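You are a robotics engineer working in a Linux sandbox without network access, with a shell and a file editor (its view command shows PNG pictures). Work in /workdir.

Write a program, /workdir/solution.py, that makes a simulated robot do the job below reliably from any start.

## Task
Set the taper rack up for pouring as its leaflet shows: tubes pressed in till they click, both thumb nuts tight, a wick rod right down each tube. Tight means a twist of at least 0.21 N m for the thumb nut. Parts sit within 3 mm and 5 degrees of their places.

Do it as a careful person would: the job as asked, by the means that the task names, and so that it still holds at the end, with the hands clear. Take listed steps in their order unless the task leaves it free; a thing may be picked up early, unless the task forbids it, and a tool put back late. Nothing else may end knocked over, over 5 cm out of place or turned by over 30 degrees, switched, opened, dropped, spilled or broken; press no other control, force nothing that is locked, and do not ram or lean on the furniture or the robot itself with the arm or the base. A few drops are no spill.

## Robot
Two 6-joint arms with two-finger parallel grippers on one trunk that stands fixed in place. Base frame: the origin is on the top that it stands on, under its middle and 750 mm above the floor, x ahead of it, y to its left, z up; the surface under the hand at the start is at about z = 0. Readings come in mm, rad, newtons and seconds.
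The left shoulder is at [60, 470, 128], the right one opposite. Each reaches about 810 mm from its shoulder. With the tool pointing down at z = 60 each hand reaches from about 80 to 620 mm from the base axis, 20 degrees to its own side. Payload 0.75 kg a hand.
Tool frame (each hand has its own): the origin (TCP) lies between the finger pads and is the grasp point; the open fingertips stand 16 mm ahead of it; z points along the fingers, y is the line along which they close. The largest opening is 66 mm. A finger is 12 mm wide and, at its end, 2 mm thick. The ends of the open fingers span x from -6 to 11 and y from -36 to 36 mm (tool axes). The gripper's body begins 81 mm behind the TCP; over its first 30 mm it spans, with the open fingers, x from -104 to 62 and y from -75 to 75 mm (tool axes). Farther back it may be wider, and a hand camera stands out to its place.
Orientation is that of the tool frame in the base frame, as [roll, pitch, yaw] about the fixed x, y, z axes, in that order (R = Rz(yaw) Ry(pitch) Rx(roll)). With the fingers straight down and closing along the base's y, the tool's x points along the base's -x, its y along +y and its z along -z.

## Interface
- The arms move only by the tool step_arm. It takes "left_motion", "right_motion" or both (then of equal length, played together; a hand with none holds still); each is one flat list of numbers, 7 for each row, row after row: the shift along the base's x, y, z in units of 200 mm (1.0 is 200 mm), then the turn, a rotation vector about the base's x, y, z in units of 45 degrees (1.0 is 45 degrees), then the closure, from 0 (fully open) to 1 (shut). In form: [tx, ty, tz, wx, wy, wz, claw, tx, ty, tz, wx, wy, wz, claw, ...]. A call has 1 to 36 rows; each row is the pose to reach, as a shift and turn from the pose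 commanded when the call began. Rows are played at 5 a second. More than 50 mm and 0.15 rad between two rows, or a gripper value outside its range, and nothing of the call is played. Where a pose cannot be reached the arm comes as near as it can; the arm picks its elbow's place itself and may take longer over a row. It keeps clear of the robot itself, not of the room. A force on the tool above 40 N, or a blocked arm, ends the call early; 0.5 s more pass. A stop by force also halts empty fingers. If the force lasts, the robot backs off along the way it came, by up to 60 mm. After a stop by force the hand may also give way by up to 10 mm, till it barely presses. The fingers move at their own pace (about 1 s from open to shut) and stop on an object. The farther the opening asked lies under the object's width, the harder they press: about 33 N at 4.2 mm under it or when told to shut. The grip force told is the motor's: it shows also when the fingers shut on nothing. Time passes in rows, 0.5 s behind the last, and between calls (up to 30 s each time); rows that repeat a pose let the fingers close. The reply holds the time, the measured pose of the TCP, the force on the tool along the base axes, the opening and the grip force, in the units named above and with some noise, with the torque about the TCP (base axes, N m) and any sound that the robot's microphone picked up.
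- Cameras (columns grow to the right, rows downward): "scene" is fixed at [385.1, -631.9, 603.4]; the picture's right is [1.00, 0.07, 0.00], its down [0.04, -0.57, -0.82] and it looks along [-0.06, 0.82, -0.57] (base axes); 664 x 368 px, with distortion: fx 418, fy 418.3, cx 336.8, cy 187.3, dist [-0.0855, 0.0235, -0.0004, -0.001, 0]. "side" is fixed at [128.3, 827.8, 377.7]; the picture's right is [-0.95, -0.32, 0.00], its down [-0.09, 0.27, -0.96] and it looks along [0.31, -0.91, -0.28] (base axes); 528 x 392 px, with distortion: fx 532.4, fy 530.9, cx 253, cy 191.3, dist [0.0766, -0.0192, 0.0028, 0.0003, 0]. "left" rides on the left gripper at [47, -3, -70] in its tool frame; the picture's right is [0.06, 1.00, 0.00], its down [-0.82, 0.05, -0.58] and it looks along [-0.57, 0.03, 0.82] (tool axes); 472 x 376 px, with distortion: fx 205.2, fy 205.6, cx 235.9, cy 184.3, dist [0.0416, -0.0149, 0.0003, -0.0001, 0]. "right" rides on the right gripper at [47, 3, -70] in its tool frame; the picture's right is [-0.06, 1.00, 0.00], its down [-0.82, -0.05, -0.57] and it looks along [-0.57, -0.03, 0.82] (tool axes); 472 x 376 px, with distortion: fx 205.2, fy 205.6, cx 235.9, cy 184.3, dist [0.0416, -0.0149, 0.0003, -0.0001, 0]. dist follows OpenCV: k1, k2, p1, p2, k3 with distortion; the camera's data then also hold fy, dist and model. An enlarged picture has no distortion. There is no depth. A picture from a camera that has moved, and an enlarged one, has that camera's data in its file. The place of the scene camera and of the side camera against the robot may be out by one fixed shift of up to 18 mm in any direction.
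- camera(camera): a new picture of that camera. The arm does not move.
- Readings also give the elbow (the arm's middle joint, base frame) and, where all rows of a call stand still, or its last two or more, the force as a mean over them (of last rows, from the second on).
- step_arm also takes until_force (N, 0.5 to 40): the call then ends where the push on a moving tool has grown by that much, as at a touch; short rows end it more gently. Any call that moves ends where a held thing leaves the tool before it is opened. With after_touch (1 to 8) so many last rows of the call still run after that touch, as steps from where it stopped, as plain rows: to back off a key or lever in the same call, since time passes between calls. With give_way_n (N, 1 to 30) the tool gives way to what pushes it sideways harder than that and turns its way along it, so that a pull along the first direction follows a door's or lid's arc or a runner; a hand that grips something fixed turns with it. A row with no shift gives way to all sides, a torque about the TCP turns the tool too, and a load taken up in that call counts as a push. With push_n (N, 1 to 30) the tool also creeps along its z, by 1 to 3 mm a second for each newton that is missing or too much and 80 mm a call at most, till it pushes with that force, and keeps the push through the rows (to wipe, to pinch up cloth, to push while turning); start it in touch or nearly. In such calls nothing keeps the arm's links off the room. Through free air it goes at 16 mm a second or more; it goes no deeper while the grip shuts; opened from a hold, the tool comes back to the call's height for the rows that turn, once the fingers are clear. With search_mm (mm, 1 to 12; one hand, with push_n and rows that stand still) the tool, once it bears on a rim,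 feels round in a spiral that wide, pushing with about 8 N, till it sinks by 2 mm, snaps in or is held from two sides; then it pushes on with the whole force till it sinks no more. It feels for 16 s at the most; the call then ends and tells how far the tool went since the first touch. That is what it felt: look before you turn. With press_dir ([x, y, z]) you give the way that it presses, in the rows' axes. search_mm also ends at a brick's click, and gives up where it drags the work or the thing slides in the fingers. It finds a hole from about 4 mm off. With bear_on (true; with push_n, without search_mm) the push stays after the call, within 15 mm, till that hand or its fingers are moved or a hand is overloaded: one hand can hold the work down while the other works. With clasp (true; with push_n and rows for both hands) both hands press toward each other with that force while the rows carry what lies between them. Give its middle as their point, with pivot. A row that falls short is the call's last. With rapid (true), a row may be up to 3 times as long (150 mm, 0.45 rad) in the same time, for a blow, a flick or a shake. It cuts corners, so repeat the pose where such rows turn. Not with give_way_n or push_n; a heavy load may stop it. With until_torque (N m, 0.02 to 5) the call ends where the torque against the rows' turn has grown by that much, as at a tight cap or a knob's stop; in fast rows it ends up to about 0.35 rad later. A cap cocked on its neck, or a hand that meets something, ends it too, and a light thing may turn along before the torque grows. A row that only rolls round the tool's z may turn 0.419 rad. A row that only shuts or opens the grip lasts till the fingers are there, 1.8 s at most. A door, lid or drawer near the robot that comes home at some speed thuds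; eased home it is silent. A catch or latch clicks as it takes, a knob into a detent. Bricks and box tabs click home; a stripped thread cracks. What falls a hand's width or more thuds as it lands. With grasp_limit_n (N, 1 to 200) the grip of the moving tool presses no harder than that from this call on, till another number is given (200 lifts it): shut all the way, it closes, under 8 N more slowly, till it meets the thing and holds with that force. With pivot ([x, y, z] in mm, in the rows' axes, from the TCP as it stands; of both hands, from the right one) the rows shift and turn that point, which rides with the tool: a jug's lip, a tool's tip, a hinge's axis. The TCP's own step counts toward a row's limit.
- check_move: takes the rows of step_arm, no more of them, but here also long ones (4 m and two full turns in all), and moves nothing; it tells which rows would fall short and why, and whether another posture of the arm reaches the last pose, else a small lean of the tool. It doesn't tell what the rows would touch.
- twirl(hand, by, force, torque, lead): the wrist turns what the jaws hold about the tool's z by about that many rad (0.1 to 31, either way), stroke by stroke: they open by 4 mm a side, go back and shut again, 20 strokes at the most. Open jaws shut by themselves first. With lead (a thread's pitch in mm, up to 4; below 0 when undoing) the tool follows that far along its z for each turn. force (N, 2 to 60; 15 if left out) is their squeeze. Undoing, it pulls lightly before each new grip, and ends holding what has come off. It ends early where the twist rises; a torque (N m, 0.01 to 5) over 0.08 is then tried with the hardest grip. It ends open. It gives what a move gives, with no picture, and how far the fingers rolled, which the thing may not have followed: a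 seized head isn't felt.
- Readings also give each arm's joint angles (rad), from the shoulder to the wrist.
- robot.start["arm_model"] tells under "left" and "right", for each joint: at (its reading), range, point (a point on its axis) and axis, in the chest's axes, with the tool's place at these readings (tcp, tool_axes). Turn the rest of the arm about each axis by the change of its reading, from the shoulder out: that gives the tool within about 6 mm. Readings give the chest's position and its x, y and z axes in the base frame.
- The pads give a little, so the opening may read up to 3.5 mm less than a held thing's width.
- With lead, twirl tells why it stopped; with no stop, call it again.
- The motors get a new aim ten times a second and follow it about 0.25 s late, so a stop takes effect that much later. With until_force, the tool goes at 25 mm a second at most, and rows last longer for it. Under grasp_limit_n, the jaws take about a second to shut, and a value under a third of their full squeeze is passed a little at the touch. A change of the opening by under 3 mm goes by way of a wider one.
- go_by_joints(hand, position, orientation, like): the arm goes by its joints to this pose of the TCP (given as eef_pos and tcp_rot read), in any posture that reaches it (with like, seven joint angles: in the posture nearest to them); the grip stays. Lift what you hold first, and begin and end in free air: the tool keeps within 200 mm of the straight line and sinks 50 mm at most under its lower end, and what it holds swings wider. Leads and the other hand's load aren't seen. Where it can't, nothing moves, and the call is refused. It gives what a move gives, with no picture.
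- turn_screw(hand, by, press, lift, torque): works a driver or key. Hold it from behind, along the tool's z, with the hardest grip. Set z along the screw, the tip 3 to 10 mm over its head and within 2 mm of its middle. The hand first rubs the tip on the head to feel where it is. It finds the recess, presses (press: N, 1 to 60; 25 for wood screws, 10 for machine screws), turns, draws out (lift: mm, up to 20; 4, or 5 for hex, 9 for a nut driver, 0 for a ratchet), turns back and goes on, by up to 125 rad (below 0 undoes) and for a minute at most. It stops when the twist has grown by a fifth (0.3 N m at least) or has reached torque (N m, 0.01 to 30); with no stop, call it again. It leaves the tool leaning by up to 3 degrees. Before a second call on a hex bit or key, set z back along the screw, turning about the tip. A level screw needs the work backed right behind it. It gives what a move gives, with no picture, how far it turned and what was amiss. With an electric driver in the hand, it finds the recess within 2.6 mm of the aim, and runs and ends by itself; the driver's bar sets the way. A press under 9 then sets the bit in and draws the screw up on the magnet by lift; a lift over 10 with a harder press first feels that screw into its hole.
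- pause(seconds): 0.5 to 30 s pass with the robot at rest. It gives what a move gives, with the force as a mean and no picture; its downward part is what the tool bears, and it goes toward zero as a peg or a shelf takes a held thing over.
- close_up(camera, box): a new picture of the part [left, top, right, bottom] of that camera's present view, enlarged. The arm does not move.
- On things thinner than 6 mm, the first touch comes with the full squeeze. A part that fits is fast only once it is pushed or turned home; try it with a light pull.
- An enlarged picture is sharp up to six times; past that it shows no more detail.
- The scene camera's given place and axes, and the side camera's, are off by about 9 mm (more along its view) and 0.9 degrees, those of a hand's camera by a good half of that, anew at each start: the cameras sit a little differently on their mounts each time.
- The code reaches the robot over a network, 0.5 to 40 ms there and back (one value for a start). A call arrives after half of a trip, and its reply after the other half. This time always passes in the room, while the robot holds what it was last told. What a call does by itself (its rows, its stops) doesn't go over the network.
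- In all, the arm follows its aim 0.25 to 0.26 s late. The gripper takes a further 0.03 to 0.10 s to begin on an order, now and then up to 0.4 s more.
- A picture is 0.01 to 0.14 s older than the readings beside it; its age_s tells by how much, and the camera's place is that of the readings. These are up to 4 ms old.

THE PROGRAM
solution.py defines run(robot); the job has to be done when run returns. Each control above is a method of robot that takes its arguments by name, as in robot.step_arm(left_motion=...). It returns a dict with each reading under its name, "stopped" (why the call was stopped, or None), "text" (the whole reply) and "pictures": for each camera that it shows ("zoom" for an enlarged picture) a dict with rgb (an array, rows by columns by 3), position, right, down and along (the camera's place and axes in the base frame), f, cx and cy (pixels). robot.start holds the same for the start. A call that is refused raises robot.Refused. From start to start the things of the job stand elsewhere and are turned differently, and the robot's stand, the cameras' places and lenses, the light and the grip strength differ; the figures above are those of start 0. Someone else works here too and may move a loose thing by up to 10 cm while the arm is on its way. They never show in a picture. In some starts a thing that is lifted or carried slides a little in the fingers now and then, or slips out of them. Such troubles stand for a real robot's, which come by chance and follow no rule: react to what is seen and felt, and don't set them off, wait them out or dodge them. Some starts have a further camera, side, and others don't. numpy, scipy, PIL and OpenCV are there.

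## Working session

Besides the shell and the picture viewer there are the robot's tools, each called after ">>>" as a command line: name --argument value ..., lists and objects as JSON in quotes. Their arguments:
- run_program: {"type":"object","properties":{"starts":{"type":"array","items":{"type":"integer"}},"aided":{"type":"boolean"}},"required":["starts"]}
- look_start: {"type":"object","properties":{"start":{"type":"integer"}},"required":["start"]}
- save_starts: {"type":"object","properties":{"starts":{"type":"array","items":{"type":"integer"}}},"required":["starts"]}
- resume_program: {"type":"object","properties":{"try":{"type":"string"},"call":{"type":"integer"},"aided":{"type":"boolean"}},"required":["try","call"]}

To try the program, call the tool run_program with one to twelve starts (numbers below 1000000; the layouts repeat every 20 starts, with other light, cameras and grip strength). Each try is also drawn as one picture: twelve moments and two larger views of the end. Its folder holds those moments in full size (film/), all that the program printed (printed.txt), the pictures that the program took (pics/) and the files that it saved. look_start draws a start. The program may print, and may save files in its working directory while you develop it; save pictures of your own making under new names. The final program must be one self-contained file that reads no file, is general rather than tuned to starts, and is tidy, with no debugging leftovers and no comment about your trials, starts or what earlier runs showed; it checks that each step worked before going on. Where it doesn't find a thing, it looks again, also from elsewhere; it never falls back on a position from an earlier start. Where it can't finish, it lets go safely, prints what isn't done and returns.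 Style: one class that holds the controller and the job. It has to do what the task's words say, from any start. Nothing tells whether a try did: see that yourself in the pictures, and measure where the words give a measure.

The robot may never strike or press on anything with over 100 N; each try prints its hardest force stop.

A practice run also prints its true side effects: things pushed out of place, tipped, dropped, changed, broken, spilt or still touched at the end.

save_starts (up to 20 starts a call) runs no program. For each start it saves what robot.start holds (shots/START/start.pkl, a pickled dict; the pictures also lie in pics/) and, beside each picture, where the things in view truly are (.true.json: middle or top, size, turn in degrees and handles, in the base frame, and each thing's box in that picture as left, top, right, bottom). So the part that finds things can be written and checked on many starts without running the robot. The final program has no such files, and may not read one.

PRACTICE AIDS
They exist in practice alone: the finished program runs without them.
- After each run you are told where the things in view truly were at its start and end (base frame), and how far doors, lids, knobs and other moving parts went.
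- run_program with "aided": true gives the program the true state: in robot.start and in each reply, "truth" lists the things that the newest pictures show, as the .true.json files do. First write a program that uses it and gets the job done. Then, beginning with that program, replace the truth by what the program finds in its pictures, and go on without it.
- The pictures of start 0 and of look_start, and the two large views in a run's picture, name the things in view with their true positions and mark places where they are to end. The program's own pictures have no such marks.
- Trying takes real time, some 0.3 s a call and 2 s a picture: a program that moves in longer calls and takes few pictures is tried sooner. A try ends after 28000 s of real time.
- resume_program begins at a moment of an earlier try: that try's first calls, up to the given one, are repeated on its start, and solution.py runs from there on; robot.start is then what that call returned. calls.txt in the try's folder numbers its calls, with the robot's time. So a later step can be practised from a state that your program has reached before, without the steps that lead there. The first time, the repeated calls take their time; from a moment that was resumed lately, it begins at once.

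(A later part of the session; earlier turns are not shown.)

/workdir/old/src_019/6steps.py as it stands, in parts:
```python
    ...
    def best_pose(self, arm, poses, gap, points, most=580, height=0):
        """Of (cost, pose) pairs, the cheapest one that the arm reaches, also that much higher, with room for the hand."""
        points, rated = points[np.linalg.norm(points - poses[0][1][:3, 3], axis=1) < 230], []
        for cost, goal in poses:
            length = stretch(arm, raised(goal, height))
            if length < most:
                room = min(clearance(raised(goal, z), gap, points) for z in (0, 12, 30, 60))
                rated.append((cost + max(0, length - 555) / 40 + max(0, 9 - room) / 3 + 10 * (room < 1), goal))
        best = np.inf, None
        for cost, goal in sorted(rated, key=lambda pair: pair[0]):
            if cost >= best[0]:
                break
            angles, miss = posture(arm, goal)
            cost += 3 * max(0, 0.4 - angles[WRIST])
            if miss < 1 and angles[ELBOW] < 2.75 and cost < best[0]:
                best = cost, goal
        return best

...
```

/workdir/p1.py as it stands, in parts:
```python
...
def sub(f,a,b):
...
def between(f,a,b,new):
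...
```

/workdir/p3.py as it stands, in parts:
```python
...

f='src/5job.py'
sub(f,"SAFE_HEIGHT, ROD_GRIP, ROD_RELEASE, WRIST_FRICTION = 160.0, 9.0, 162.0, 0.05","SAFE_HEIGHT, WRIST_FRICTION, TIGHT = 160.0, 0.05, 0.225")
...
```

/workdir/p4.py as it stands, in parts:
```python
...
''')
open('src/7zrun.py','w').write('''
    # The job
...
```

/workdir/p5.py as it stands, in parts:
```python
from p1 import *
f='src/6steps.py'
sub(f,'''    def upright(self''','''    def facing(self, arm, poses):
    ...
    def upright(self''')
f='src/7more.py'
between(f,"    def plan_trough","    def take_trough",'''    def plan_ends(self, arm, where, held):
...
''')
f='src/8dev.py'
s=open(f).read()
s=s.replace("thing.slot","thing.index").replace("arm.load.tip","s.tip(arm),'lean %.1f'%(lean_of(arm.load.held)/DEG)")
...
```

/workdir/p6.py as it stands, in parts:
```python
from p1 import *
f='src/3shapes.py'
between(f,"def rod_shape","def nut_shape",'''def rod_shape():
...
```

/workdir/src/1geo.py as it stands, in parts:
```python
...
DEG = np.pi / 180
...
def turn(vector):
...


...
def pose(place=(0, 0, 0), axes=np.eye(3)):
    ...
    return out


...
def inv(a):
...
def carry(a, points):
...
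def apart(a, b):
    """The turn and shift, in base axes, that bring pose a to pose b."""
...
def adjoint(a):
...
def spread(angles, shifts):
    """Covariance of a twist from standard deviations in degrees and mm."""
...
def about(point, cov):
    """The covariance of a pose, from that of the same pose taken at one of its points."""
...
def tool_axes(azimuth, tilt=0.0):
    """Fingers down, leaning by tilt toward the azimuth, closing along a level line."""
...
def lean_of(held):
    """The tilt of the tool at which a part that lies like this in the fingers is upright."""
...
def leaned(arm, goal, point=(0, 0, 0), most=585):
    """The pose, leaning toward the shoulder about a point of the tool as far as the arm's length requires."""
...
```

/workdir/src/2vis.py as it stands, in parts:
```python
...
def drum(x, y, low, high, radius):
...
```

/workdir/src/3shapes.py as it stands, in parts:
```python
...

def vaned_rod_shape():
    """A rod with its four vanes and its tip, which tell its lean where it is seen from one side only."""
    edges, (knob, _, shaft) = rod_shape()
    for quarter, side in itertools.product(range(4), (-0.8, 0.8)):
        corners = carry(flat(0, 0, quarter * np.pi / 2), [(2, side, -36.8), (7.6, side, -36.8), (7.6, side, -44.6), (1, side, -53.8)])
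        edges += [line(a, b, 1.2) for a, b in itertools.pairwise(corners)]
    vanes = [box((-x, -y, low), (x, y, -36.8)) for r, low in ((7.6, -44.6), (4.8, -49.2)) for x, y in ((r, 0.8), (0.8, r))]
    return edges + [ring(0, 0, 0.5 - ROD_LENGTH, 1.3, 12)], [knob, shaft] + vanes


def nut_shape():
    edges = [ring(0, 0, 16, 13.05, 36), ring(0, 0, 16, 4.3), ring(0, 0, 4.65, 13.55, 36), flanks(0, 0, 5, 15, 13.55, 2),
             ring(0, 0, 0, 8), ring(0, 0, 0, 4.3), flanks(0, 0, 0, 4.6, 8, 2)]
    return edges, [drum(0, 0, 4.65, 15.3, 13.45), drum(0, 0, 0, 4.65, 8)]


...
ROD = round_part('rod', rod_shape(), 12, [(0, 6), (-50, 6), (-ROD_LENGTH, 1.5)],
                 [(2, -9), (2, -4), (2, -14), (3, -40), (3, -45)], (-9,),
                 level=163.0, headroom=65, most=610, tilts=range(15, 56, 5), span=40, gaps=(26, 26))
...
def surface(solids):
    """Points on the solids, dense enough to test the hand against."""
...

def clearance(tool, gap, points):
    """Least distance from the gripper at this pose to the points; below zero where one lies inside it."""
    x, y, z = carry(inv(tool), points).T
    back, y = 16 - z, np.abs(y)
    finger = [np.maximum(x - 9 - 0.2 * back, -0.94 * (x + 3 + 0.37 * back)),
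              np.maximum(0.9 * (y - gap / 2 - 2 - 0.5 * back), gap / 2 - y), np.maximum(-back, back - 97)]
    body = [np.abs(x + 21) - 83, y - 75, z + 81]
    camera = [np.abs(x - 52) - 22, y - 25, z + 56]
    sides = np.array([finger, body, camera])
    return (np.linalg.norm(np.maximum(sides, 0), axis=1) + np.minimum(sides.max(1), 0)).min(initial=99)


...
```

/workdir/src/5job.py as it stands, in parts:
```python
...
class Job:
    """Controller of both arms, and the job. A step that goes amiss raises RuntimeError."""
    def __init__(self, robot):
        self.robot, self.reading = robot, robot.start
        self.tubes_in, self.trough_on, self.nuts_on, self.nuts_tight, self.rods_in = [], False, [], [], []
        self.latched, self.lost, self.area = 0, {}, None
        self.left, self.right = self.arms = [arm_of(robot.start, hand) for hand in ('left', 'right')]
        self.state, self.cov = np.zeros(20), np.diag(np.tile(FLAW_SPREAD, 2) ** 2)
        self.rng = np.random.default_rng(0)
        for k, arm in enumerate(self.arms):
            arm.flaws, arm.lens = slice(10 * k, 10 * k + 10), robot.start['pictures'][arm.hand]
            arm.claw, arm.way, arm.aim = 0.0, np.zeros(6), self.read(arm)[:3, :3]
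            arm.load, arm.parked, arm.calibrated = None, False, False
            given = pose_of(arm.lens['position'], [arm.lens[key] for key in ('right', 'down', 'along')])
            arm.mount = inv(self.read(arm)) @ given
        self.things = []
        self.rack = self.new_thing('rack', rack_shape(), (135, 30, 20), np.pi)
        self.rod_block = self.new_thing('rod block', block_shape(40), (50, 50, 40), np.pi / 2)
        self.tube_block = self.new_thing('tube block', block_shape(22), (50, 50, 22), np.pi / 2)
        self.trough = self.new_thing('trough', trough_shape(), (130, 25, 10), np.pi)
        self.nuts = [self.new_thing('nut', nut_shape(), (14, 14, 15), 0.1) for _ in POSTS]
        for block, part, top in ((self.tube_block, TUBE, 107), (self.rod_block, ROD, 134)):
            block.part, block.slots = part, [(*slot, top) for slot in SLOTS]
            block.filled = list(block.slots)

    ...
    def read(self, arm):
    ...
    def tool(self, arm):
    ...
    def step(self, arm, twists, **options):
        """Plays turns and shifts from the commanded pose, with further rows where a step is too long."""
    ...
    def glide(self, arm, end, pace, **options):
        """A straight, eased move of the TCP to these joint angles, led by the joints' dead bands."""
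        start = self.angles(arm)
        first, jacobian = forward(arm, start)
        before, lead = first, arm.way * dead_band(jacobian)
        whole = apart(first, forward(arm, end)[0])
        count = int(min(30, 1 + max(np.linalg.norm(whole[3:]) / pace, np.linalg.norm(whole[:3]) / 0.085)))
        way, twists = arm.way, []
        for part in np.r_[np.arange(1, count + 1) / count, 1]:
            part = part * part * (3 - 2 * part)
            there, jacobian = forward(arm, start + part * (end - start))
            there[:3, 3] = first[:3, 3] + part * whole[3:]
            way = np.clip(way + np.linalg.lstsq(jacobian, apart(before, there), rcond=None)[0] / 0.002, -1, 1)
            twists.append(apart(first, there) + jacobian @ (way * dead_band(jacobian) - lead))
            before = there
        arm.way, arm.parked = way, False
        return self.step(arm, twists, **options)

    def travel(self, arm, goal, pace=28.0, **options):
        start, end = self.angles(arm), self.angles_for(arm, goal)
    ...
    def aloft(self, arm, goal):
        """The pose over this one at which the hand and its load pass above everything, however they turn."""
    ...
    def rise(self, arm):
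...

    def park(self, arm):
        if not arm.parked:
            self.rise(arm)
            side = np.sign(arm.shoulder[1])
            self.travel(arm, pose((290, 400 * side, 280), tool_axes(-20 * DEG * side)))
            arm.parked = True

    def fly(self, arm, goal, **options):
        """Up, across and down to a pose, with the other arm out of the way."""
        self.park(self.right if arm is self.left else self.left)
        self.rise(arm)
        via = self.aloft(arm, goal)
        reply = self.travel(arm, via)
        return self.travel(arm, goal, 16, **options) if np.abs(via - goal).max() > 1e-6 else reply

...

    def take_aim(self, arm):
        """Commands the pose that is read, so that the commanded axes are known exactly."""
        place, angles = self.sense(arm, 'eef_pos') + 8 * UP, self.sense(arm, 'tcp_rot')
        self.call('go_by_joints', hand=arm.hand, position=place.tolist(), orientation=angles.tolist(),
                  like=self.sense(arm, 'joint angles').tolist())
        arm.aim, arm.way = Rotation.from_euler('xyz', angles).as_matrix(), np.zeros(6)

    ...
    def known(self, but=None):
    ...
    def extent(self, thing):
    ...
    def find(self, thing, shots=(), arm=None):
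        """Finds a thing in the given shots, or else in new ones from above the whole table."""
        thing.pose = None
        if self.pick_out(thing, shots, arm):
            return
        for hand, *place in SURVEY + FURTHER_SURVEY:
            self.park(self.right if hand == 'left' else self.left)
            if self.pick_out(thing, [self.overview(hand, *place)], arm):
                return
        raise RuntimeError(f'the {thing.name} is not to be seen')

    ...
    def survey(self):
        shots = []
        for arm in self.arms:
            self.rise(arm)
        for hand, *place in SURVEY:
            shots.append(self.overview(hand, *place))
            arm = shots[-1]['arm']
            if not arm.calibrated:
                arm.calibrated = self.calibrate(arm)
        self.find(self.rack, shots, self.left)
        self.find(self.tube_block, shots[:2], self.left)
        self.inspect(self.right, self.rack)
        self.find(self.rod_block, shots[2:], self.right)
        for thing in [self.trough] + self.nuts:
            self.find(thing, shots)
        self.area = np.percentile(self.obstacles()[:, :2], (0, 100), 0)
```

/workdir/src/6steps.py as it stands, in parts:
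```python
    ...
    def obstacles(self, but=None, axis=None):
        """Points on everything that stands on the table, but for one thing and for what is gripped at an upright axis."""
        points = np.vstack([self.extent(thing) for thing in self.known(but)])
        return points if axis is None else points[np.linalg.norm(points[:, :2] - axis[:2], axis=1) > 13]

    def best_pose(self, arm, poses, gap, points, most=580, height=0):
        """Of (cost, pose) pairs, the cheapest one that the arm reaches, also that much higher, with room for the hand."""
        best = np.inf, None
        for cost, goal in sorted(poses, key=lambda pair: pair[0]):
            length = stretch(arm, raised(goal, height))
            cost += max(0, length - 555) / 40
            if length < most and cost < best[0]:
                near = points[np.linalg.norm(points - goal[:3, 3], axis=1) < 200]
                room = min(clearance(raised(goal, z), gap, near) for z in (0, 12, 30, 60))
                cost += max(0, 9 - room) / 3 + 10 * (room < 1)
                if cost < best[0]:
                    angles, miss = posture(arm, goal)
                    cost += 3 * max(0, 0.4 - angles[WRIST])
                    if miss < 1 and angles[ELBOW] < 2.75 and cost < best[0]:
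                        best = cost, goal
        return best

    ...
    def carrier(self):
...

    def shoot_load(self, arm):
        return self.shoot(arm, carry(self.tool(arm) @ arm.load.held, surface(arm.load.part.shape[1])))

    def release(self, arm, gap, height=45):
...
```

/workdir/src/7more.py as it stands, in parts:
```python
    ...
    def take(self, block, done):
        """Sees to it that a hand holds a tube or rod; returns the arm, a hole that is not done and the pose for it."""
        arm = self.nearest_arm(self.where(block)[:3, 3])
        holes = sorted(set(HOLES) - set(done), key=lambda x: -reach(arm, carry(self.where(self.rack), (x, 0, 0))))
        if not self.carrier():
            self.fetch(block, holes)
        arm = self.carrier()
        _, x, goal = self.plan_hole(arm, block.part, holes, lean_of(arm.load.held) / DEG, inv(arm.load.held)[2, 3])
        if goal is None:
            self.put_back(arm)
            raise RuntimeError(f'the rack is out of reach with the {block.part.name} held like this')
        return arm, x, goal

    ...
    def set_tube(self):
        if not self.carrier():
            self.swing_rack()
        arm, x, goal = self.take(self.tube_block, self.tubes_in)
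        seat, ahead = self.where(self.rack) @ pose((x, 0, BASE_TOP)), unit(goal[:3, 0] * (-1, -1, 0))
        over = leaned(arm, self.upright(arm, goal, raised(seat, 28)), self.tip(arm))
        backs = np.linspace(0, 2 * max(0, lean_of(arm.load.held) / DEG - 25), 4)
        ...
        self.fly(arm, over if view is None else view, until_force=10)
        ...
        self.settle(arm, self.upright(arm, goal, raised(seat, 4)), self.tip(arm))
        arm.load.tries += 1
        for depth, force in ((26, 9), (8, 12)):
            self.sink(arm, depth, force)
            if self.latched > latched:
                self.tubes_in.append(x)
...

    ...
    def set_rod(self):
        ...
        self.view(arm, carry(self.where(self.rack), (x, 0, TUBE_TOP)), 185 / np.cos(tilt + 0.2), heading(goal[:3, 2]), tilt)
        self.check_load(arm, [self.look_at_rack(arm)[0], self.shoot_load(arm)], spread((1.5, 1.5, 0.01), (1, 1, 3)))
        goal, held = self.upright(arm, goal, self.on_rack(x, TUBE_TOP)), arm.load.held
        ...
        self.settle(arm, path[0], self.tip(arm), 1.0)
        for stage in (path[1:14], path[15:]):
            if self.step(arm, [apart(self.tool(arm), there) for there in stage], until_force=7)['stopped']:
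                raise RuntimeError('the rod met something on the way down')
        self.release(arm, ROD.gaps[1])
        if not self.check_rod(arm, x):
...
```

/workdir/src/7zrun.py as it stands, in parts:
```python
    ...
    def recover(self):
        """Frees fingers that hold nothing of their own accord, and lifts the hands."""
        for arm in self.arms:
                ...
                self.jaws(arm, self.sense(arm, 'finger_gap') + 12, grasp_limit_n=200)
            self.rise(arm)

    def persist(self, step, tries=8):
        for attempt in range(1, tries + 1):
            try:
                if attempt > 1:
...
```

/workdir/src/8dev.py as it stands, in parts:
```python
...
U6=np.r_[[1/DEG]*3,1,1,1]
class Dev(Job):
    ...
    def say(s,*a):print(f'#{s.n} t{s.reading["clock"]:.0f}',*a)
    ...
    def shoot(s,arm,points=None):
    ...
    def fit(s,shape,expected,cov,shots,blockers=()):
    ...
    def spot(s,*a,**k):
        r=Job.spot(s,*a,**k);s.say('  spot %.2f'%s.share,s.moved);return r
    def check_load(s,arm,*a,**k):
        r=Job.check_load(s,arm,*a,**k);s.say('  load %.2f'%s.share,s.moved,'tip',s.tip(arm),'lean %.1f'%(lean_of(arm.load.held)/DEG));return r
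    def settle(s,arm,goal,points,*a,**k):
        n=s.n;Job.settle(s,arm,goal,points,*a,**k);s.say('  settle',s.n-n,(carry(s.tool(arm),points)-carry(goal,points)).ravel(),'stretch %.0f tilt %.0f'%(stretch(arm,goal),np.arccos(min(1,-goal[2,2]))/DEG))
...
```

```bash
cd /workdir && cat > p7.py <<'EOF'
from p1 import *
f='src/3shapes.py'
between(f,"def vaned_rod_shape","def nut_shape","")
sub(f,'''def clearance(''','''def robot_surface(arms):
    """Points on the robot's mast, which leans back, and on the feet of its arms."""
    mast = [drum(-10, 0, 40, 70, 60)] + [drum(8 - 0.3 * z, 0, z - 1, z, 45) for z in range(90, 400, 25)]
    return surface(mast + [drum(*arm.shoulder[:2], z - 1, z, 100 if z < 20 else 60) for arm in arms for z in range(12, 140, 25)])


def clearance(''')
f='src/5job.py'
sub(f,"        self.rng = np.random.default_rng(0)\n","        self.rng, self.body = np.random.default_rng(0), robot_surface(self.arms)\n")
sub(f,'''        return self.step(arm, twists, **options)

    def travel''','''        reply = self.step(arm, twists, **options)
        if not (options and reply['stopped']) and np.linalg.norm(apart(self.read(arm), there)[3:]) > 30:
            raise RuntimeError('the arm does not get where it should')
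        return reply

    def travel''')
sub(f,"        self.park(self.right if arm is self.left else self.left)\n","        self.park(self.other(arm))\n")
sub(f,"            self.park(self.right if hand == 'left' else self.left)\n","            self.park(self.other(getattr(self, hand)))\n")
sub(f,"    def park(self, arm):","""    def other(self, arm):
        return self.right if arm is self.left else self.left

    def park(self, arm):""")
sub(f,"self.area = np.percentile(self.obstacles()[:, :2], (0, 100), 0)","self.area = np.percentile(np.vstack([self.extent(thing) for thing in self.things])[:, :2], (0, 100), 0)")
sub(f,'''    def take_aim(''','''    def descend(self, arm, path, force):
        """Follows tool poses downward; tells whether it got through. The joints' friction can stop a move
        too, so only a stop without headway counts."""
        for _ in range(6):
            here = self.tool(arm)
            ahead = [apart(here, there) for there in path if there[2, 3] < here[2, 3] - 2][:12]
            if not ahead:
                return True
            if self.step(arm, ahead, until_force=force)['stopped'] and here[2, 3] - self.tool(arm)[2, 3] < 6:
                break
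        return self.tool(arm)[2, 3] < path[-1][2, 3] + 6

    def take_aim(''')
f='src/6steps.py'
sub(f,"points = np.vstack([self.extent(thing) for thing in self.known(but)])","points = np.vstack([self.body] + [self.extent(thing) for thing in self.known(but)])")
sub(f,'"""Points on everything that stands on the table, but for one thing and for what is gripped at an upright axis."""','"""Points on the robot and the things, but for one thing and for what is gripped at an upright axis."""')
sub(f,"axis=1) < 200]","axis=1) < 230]")
between(f,"    def check_load(","    def shoot_load",'''    def check_load(self, arm, shots, cov, swing=7):
        """Measures how the part lies in the fingers, where it may have slid, or swung by some degrees."""
        load, to_part = arm.load, adjoint(inv(arm.load.held))
        cov = about(inv(load.held)[:3, 3], cov)
        covs = [cov, cov + to_part @ spread((0, swing, 0), (6, 0, 9)) @ to_part.T]
        seen, share, _ = self.fit(load.part.shape, inv(arm.mount) @ load.held, covs, shots)
        if share > 0.45:
            load.held = arm.mount @ seen

    def check_lean(self, arm):
        """Shows a tube or rod to the other hand's camera: from the side its lean in the fingers is plain to see."""
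        load, other, side = arm.load, self.other(arm), np.sign(arm.shoulder[1])
        self.fly(arm, self.aloft(arm, pose((290, 90 * side, 0), tool_axes(0, lean_of(load.held)))))
        where, axes = self.tool(arm) @ load.held, tool_axes(side * np.pi / 2, 35 * DEG)
        middle, other.claw = carry(where, load.part.middle), 0.0
        self.travel(other, pose(middle + (0, -290 * side, 70) - axes @ other.mount[:3, 3], axes))
        shots = [self.shoot(other), self.shoot(other, middle + surface([drum(0, 0, -70, 70, 35)]))]
        to_part = adjoint(inv(load.held))
        seen, share = self.spot(load.part.shape, where, [to_part @ spread((0.7, 6, 0.3), 4) @ to_part.T], shots[::-1])
        if share > 0.4:
            load.held = pose(axes=turn([0, lean_of(inv(self.tool(arm)) @ seen) - lean_of(load.held), 0]) ) @ load.held

''')
f='src/7more.py'
sub(f,'''        arm = self.carrier()
        _, x, goal = self.plan_hole''','''        arm = self.carrier()
        if arm.load.source is None or arm.load.tries:
            self.check_lean(arm)
        _, x, goal = self.plan_hole''')
sub(f,"spread((1.5, 1.5, 0.01), (1, 1, 3)))","spread((0.6, 0.6, 0.01), (1, 1, 3)), 0)")
between(f,"        for stage in (path[1:14]","        self.release(arm, ROD.gaps[1])",'''        arm.load.tries += 1
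        if not self.descend(arm, path, 8):
            raise RuntimeError('the rod met something on the way down')
''')
f='src/7zrun.py'
sub(f,'''            self.rise(arm)

''','''            self.rise(arm)
            if np.linalg.norm(self.tool(arm)[:2, 3]) < 200:
                self.travel(arm, leaned(arm, pose((90, 0, 0)) @ self.tool(arm)))

''')
sub(f,'and lifts the hands."""','and takes the hands up and away from the mast."""')
f='src/8dev.py'
sub(f,"    def settle(","""    def check_lean(s,arm):
        a=lean_of(arm.load.held);Job.check_lean(s,arm);W=s.tool(arm)@arm.load.held
        s.say('  lean %.1f -> %.1f'%(a/DEG,lean_of(arm.load.held)/DEG),'centre',carry(W,arm.load.part.middle),'tilt %.1f'%(np.arccos(W[2,2])/DEG))
    def descend(s,arm,path,f):
        r=Job.descend(s,arm,path,f);s.say('  descend',r,apart(path[-1],s.tool(arm))*U6);return r
    def settle(""")
EOF
python3 p7.py; python3 - <<'EOF'
exec(open('/workdir/lib.py').read())
h=inv(pose(axes=tool_axes(0,30*DEG)));print(lean_of(h)/DEG,lean_of(pose(axes=turn([0,5*DEG,0]))@h)/DEG)
import pickle
L=pickle.load(open('/workdir/runs/020_start8/log.pkl','rb'))
for l in L:
    if l['n']==607:print([ (k,v) for k,v in l['r'].items() if 'out of' in k],l['r']['left_eef_pos'],l['r']['right_tcp_rot'])
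EOF
cd /workdir;  grep -v TRUE runs/020_start1/out.txt | sed -n '/forced drop tube/,/set_trough/p;/forced drop nut/,/stroke/p' | grep -v "  spot" | cut -c1-200 | head -90
```

```text
29.999999999999996 35.0
[('right hand out of reach, approached as far as the arm can', 'row 8 (row 8: the arm is stretched; short by 6.0 mm and 0.017 rad)')] [281.3, 401.5, 282.7] [3.105, 0.166, -1.88]
forced drop tube [317. 282. 199.]
#138 t254    step_arm STOP None HEARD thud
Trying again: the tube has left the fingers.
#141 t257 ===== set_tube
#144 t260 locate left tube block True 0.85 [296.02 320.79  70.9 ] moved [ 0.14 -0.02 -0.13  0.02  0.94  0.35]
#148 t270   scan tube [320.7  284.65   0.  ] (350, 150) 15.2s 0.30 [276. 317.  33.] [-0.78  0.62 -0.05]; 0.23 [276. 315.  32.] [ 0.66 -0.75  0.01]; 0.19 [272. 258.  11.] [-0.95  0.32  0.  ]; 0.18 [261
#152 t282   scan tube [276.34 317.05  33.26] (230, 25) 14.9s 0.41 [278. 317.  32.] [-0.77  0.64 -0.  ]; 0.34 [269. 324.  32.] [ 0.77 -0.64  0.02];
#152 t282   confirm (array([277.21, 317.11,  32.59]), array([-0.77,  0.64, -0.02]))
#152 t282   plan_grip left 12 inf None 0.1s
#152 t282   plan_grip right 12 inf None 0.0s
#152 t282   plan_grip left 100 3.7 ('lean -100 tilt 9', array([ -5.76,  -0.  , -75.01])) 0.4s
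#152 t282   plan_grip right 100 inf None 0.3s
#159 t299   settle 3 [ 0.19 -0.71 -0.02] stretch 353 tilt 9
#161 t303   grasp miss [ 0.03 -0.04  0.31 -1.15  1.68  1.29] held [72.04  0.22 18.05]
#162 t305   lift 45 [ 0.2   0.14  0.24 -0.37  0.15 44.63] gap 21.3 grip 26.8 F [ 0.2 -0.6 -1.4]
#162 t305   set_down left [261.68  -8.35  17.05] [-0.01  0.16 -0.99]
#166 t321   settle 1 [-0.76  0.6  -1.21] stretch 559 tilt 9
#167 t324    step_arm STOP stopped in row 13 (left hand): until_force HEARD None
#167 t324   sink (28, 5) [ -0.17   0.47 -14.48] F [ 1.1 -1.8 -0.7] latched 3
#169 t327   lift 45 [ 0.01 -0.12  0.11  0.55 -1.58 52.11] gap 36.5 grip 0.1 F [ 0.  -0.6 -2.6]
#169 t327   down at [255.94  66.55  10.65] [-0.06  1.    0.  ]
#174 t335   scan tube [260.    17.61   0.  ] (350, 150) 14.1s 0.33 [253.  18.  12.] [-0.03  1.   -0.03]; 0.30 [252.  29.  14.] [ 0.04 -1.    0.05]; 0.25 [263.  18.  10.] [ 0.2  -0.98 -0.01];
#178 t346   scan tube [253.2   17.62  12.03] (230, 25) 17.8s 0.34 [259.  18.  10.] [-0.07  1.    0.02]; 0.28 [258.  29.  11.] [ 0.06 -1.    0.01];
#178 t346   confirm (array([258.82,  18.35,  10.51]), array([-0.07,  1.  , -0.01]))
#178 t346   plan_grip left 12 5.8 ('lean 55 tilt 35', array([ -4.92,   0.  , -22.55])) 0.1s
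#178 t346   plan_grip right 12 inf None 0.0s
#184 t364   settle 2 [-0.55 -0.93  0.14] stretch 372 tilt 35
#186 t368   grasp miss [0.14 0.08 0.64 1.75 2.47 0.15] held [-21.01  -0.13  -8.79]
#187 t370   lift 45 [-0.13 -0.1  -0.6   0.17  0.44 44.83] gap 21.3 grip 26.7 F [-0.2 -0.1 -2.8]
#192 t384 locate left rack True 0.76 [383.65  20.49 103.94] moved [ 0.08 -0.09 -0.08  1.03  0.9  -0.27]
#192 t384   load 0.81 [ 0.08  0.4   0.    0.78 -0.07  0.44] tip [57.62  0.49 45.5 ] lean 55.8
#196 t396   settle 3 [ 0.14 -0.21  0.53] stretch 418 tilt 56
#197 t400    step_arm STOP stopped in row 15 (left hand): until_force HEARD snap
#197 t400   sink (26, 9) [  0.51   0.07 -15.19] F [0.4 0.1 0.4] latched 4
#199 t403   lift 45 [-1.36 -0.35  0.19  0.26 -1.19 54.48] gap 29.8 grip 0.0 F [ 0.6 -0.5 -2.6]
#199 t403 ===== set_trough
forced drop nut [295. 150. 200.]
#245 t491    step_arm STOP None HEARD thud
Trying again: the nut has left the fingers.
#248 t495 ===== set_nut
#252 t503   scan nut [299.3 150.7   0. ] (350, 150) 12.4s 0.60 [295. 140.   8.] [-0. -0.  1.];
#256 t513   scan nut [295.13 140.01   8.14] (230, 25) 14.0s 0.52 [295. 141.   9.] [ 0. -0.  1.];
#256 t513   confirm (array([294.85, 141.  ,   8.6 ]), array([-0.01,  0.  ,  1.  ]))
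#259 t519 locate left nut True 0.78 [295.06 140.92  -0.  ] moved [0.   0.02 0.   0.07 0.03 0.28]
#264 t527   settle 1 [-0.06  0.61  0.49] stretch 365 tilt 20
#266 t531   grasp miss [ 0.09 -0.1   0.13 -0.36  1.48 -0.94] held [ 6.17  0.04 18.15]
#267 t533   lift 45 [-0.11  0.2  -0.23 -1.52 -0.77 44.06] gap 26.5 grip 27.0 F [ 0.1 -0.6 -2.1]
#267 t533   set_down left [169.85 167.97  19.18] [ 0.12 -0.32 -0.94]
#272 t549   settle 2 [-0.33 -0.51 -0.25] stretch 270 tilt 20
#273 t552    step_arm STOP stopped in row 13 (left hand): until_force HEARD None
#273 t552   sink (28, 5) [  0.49  -1.13 -14.22] F [ 0.4 -3.1  1.7] latched 4
#275 t555   lift 45 [-0.63 -0.09  0.52  1.49 -0.68 49.76] gap 41.6 grip 0.1 F [ 0.6 -0.5 -1.9]
#275 t555   down at [170.25 165.94   0.54] [-0.01  0.01  1.  ]
#279 t558 locate left nut True 0.80 [169.71 165.19   0.01] moved [ 0.01 -0.    0.   -0.59 -0.79  0.12]
#283 t564   settle 1 [0.24 0.26 0.41] stretch 347 tilt 0
#285 t568   grasp miss [-0.1   0.26  0.64 -0.33  0.9   0.21] held [-0.19  0.15 20.29]
#286 t570   lift 45 [ 0.27  0.23 -0.3   0.71  1.14 45.12] gap 26.6 grip 26.7 F [-1.1  0.6 -2.9]
#291 t577 locate left rack True 0.79 [383.91  20.63 104.37] moved [-0.1   0.16  0.1  -0.37 -0.64  1.38]
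#292 t577   load 0.74 [-0.45 -0.46 -0.    0.24 -0.25 -0.14] tip [-0.51  0.29 20.43] lean -0.5
#294 t583   settle 1 [-0.46  0.04 -2.11] stretch 496 tilt 1
#295 t586    step_arm STOP stopped in row 12 (left hand): until_force HEARD None
#295 t586   sink (14, 6, 0.8) [ 0.43  0.6  -6.8 ] F [ 1.4 -1.2 -4.4] latched 4
#295 t586   over stud 118.0 -4.9
#297 t590    stroke 3.9 F [ 0.5  0.8 -1.9] M [-0.08 -0.06 -0.01] gap 26.2
```

```bash
cd /workdir; ls; wc -l src/*; cat build.sh; cat x_drop.py; cat x_a.py
```

```text
E_rack.pkl
E_rods.pkl
E_trough.pkl
E_tubes.pkl
__pycache__
base0.py
build.sh
ck.py
ck_data.py
dev.py
e1.py
f2.py
fing.pkl
geo.py
heldrods.pkl
k2.py
kin.py
last.py
lay.py
lib.py
m3.py
meas.py
mont.py
ns.py
ns2.py
old
p1.py
p2.py
p3.py
p4.py
p5.py
p6.py
p7.py
pics
rd.sh
reach.py
reg.py
runs
shots
show.py
solution.py
src
start0
summ.py
t1.py
t10.py
t11.py
t12.py
t13.py
t14.py
t15.py
t16.py
t2.py
t3.py
t4.py
t5.py
t6.py
t7.py
t8.py
t9.py
vis.py
x_a.py
x_drop.py
x_settle.py
x_tube.py
   188 src/1geo.py
   217 src/2vis.py
   144 src/3shapes.py
   147 src/4find.py
   428 src/5job.py
   303 src/6steps.py
   393 src/7more.py
    48 src/7zrun.py
   100 src/8dev.py
     4 src/9run.py
  1972 total
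#!/bin/bash
# usage: build.sh [experiment.py]
cd /workdir
if [ -n "$1" ]; then cat src/[1-7]*.py src/8dev.py "$@" > solution.py; else cat src/[1-7]*.py src/9run.py > solution.py; fi
python3 -m py_compile solution.py && wc -l solution.py
def experiment(s):
    rng=np.random.default_rng(int(abs(s.reading['left_eef_pos'][0]*10+s.reading['right_eef_pos'][1]*100)))
    d=lambda:(int(rng.choice([0,1,2,2])),round(rng.uniform(.3,1),2))
    s.drops={('tube',int(rng.integers(1,5))):d(),('nut',int(rng.integers(1,3))):d(),('rod',int(rng.integers(1,5))):d()}
    print('drops',s.drops);s.run()
def experiment(s):
    s.run()
```

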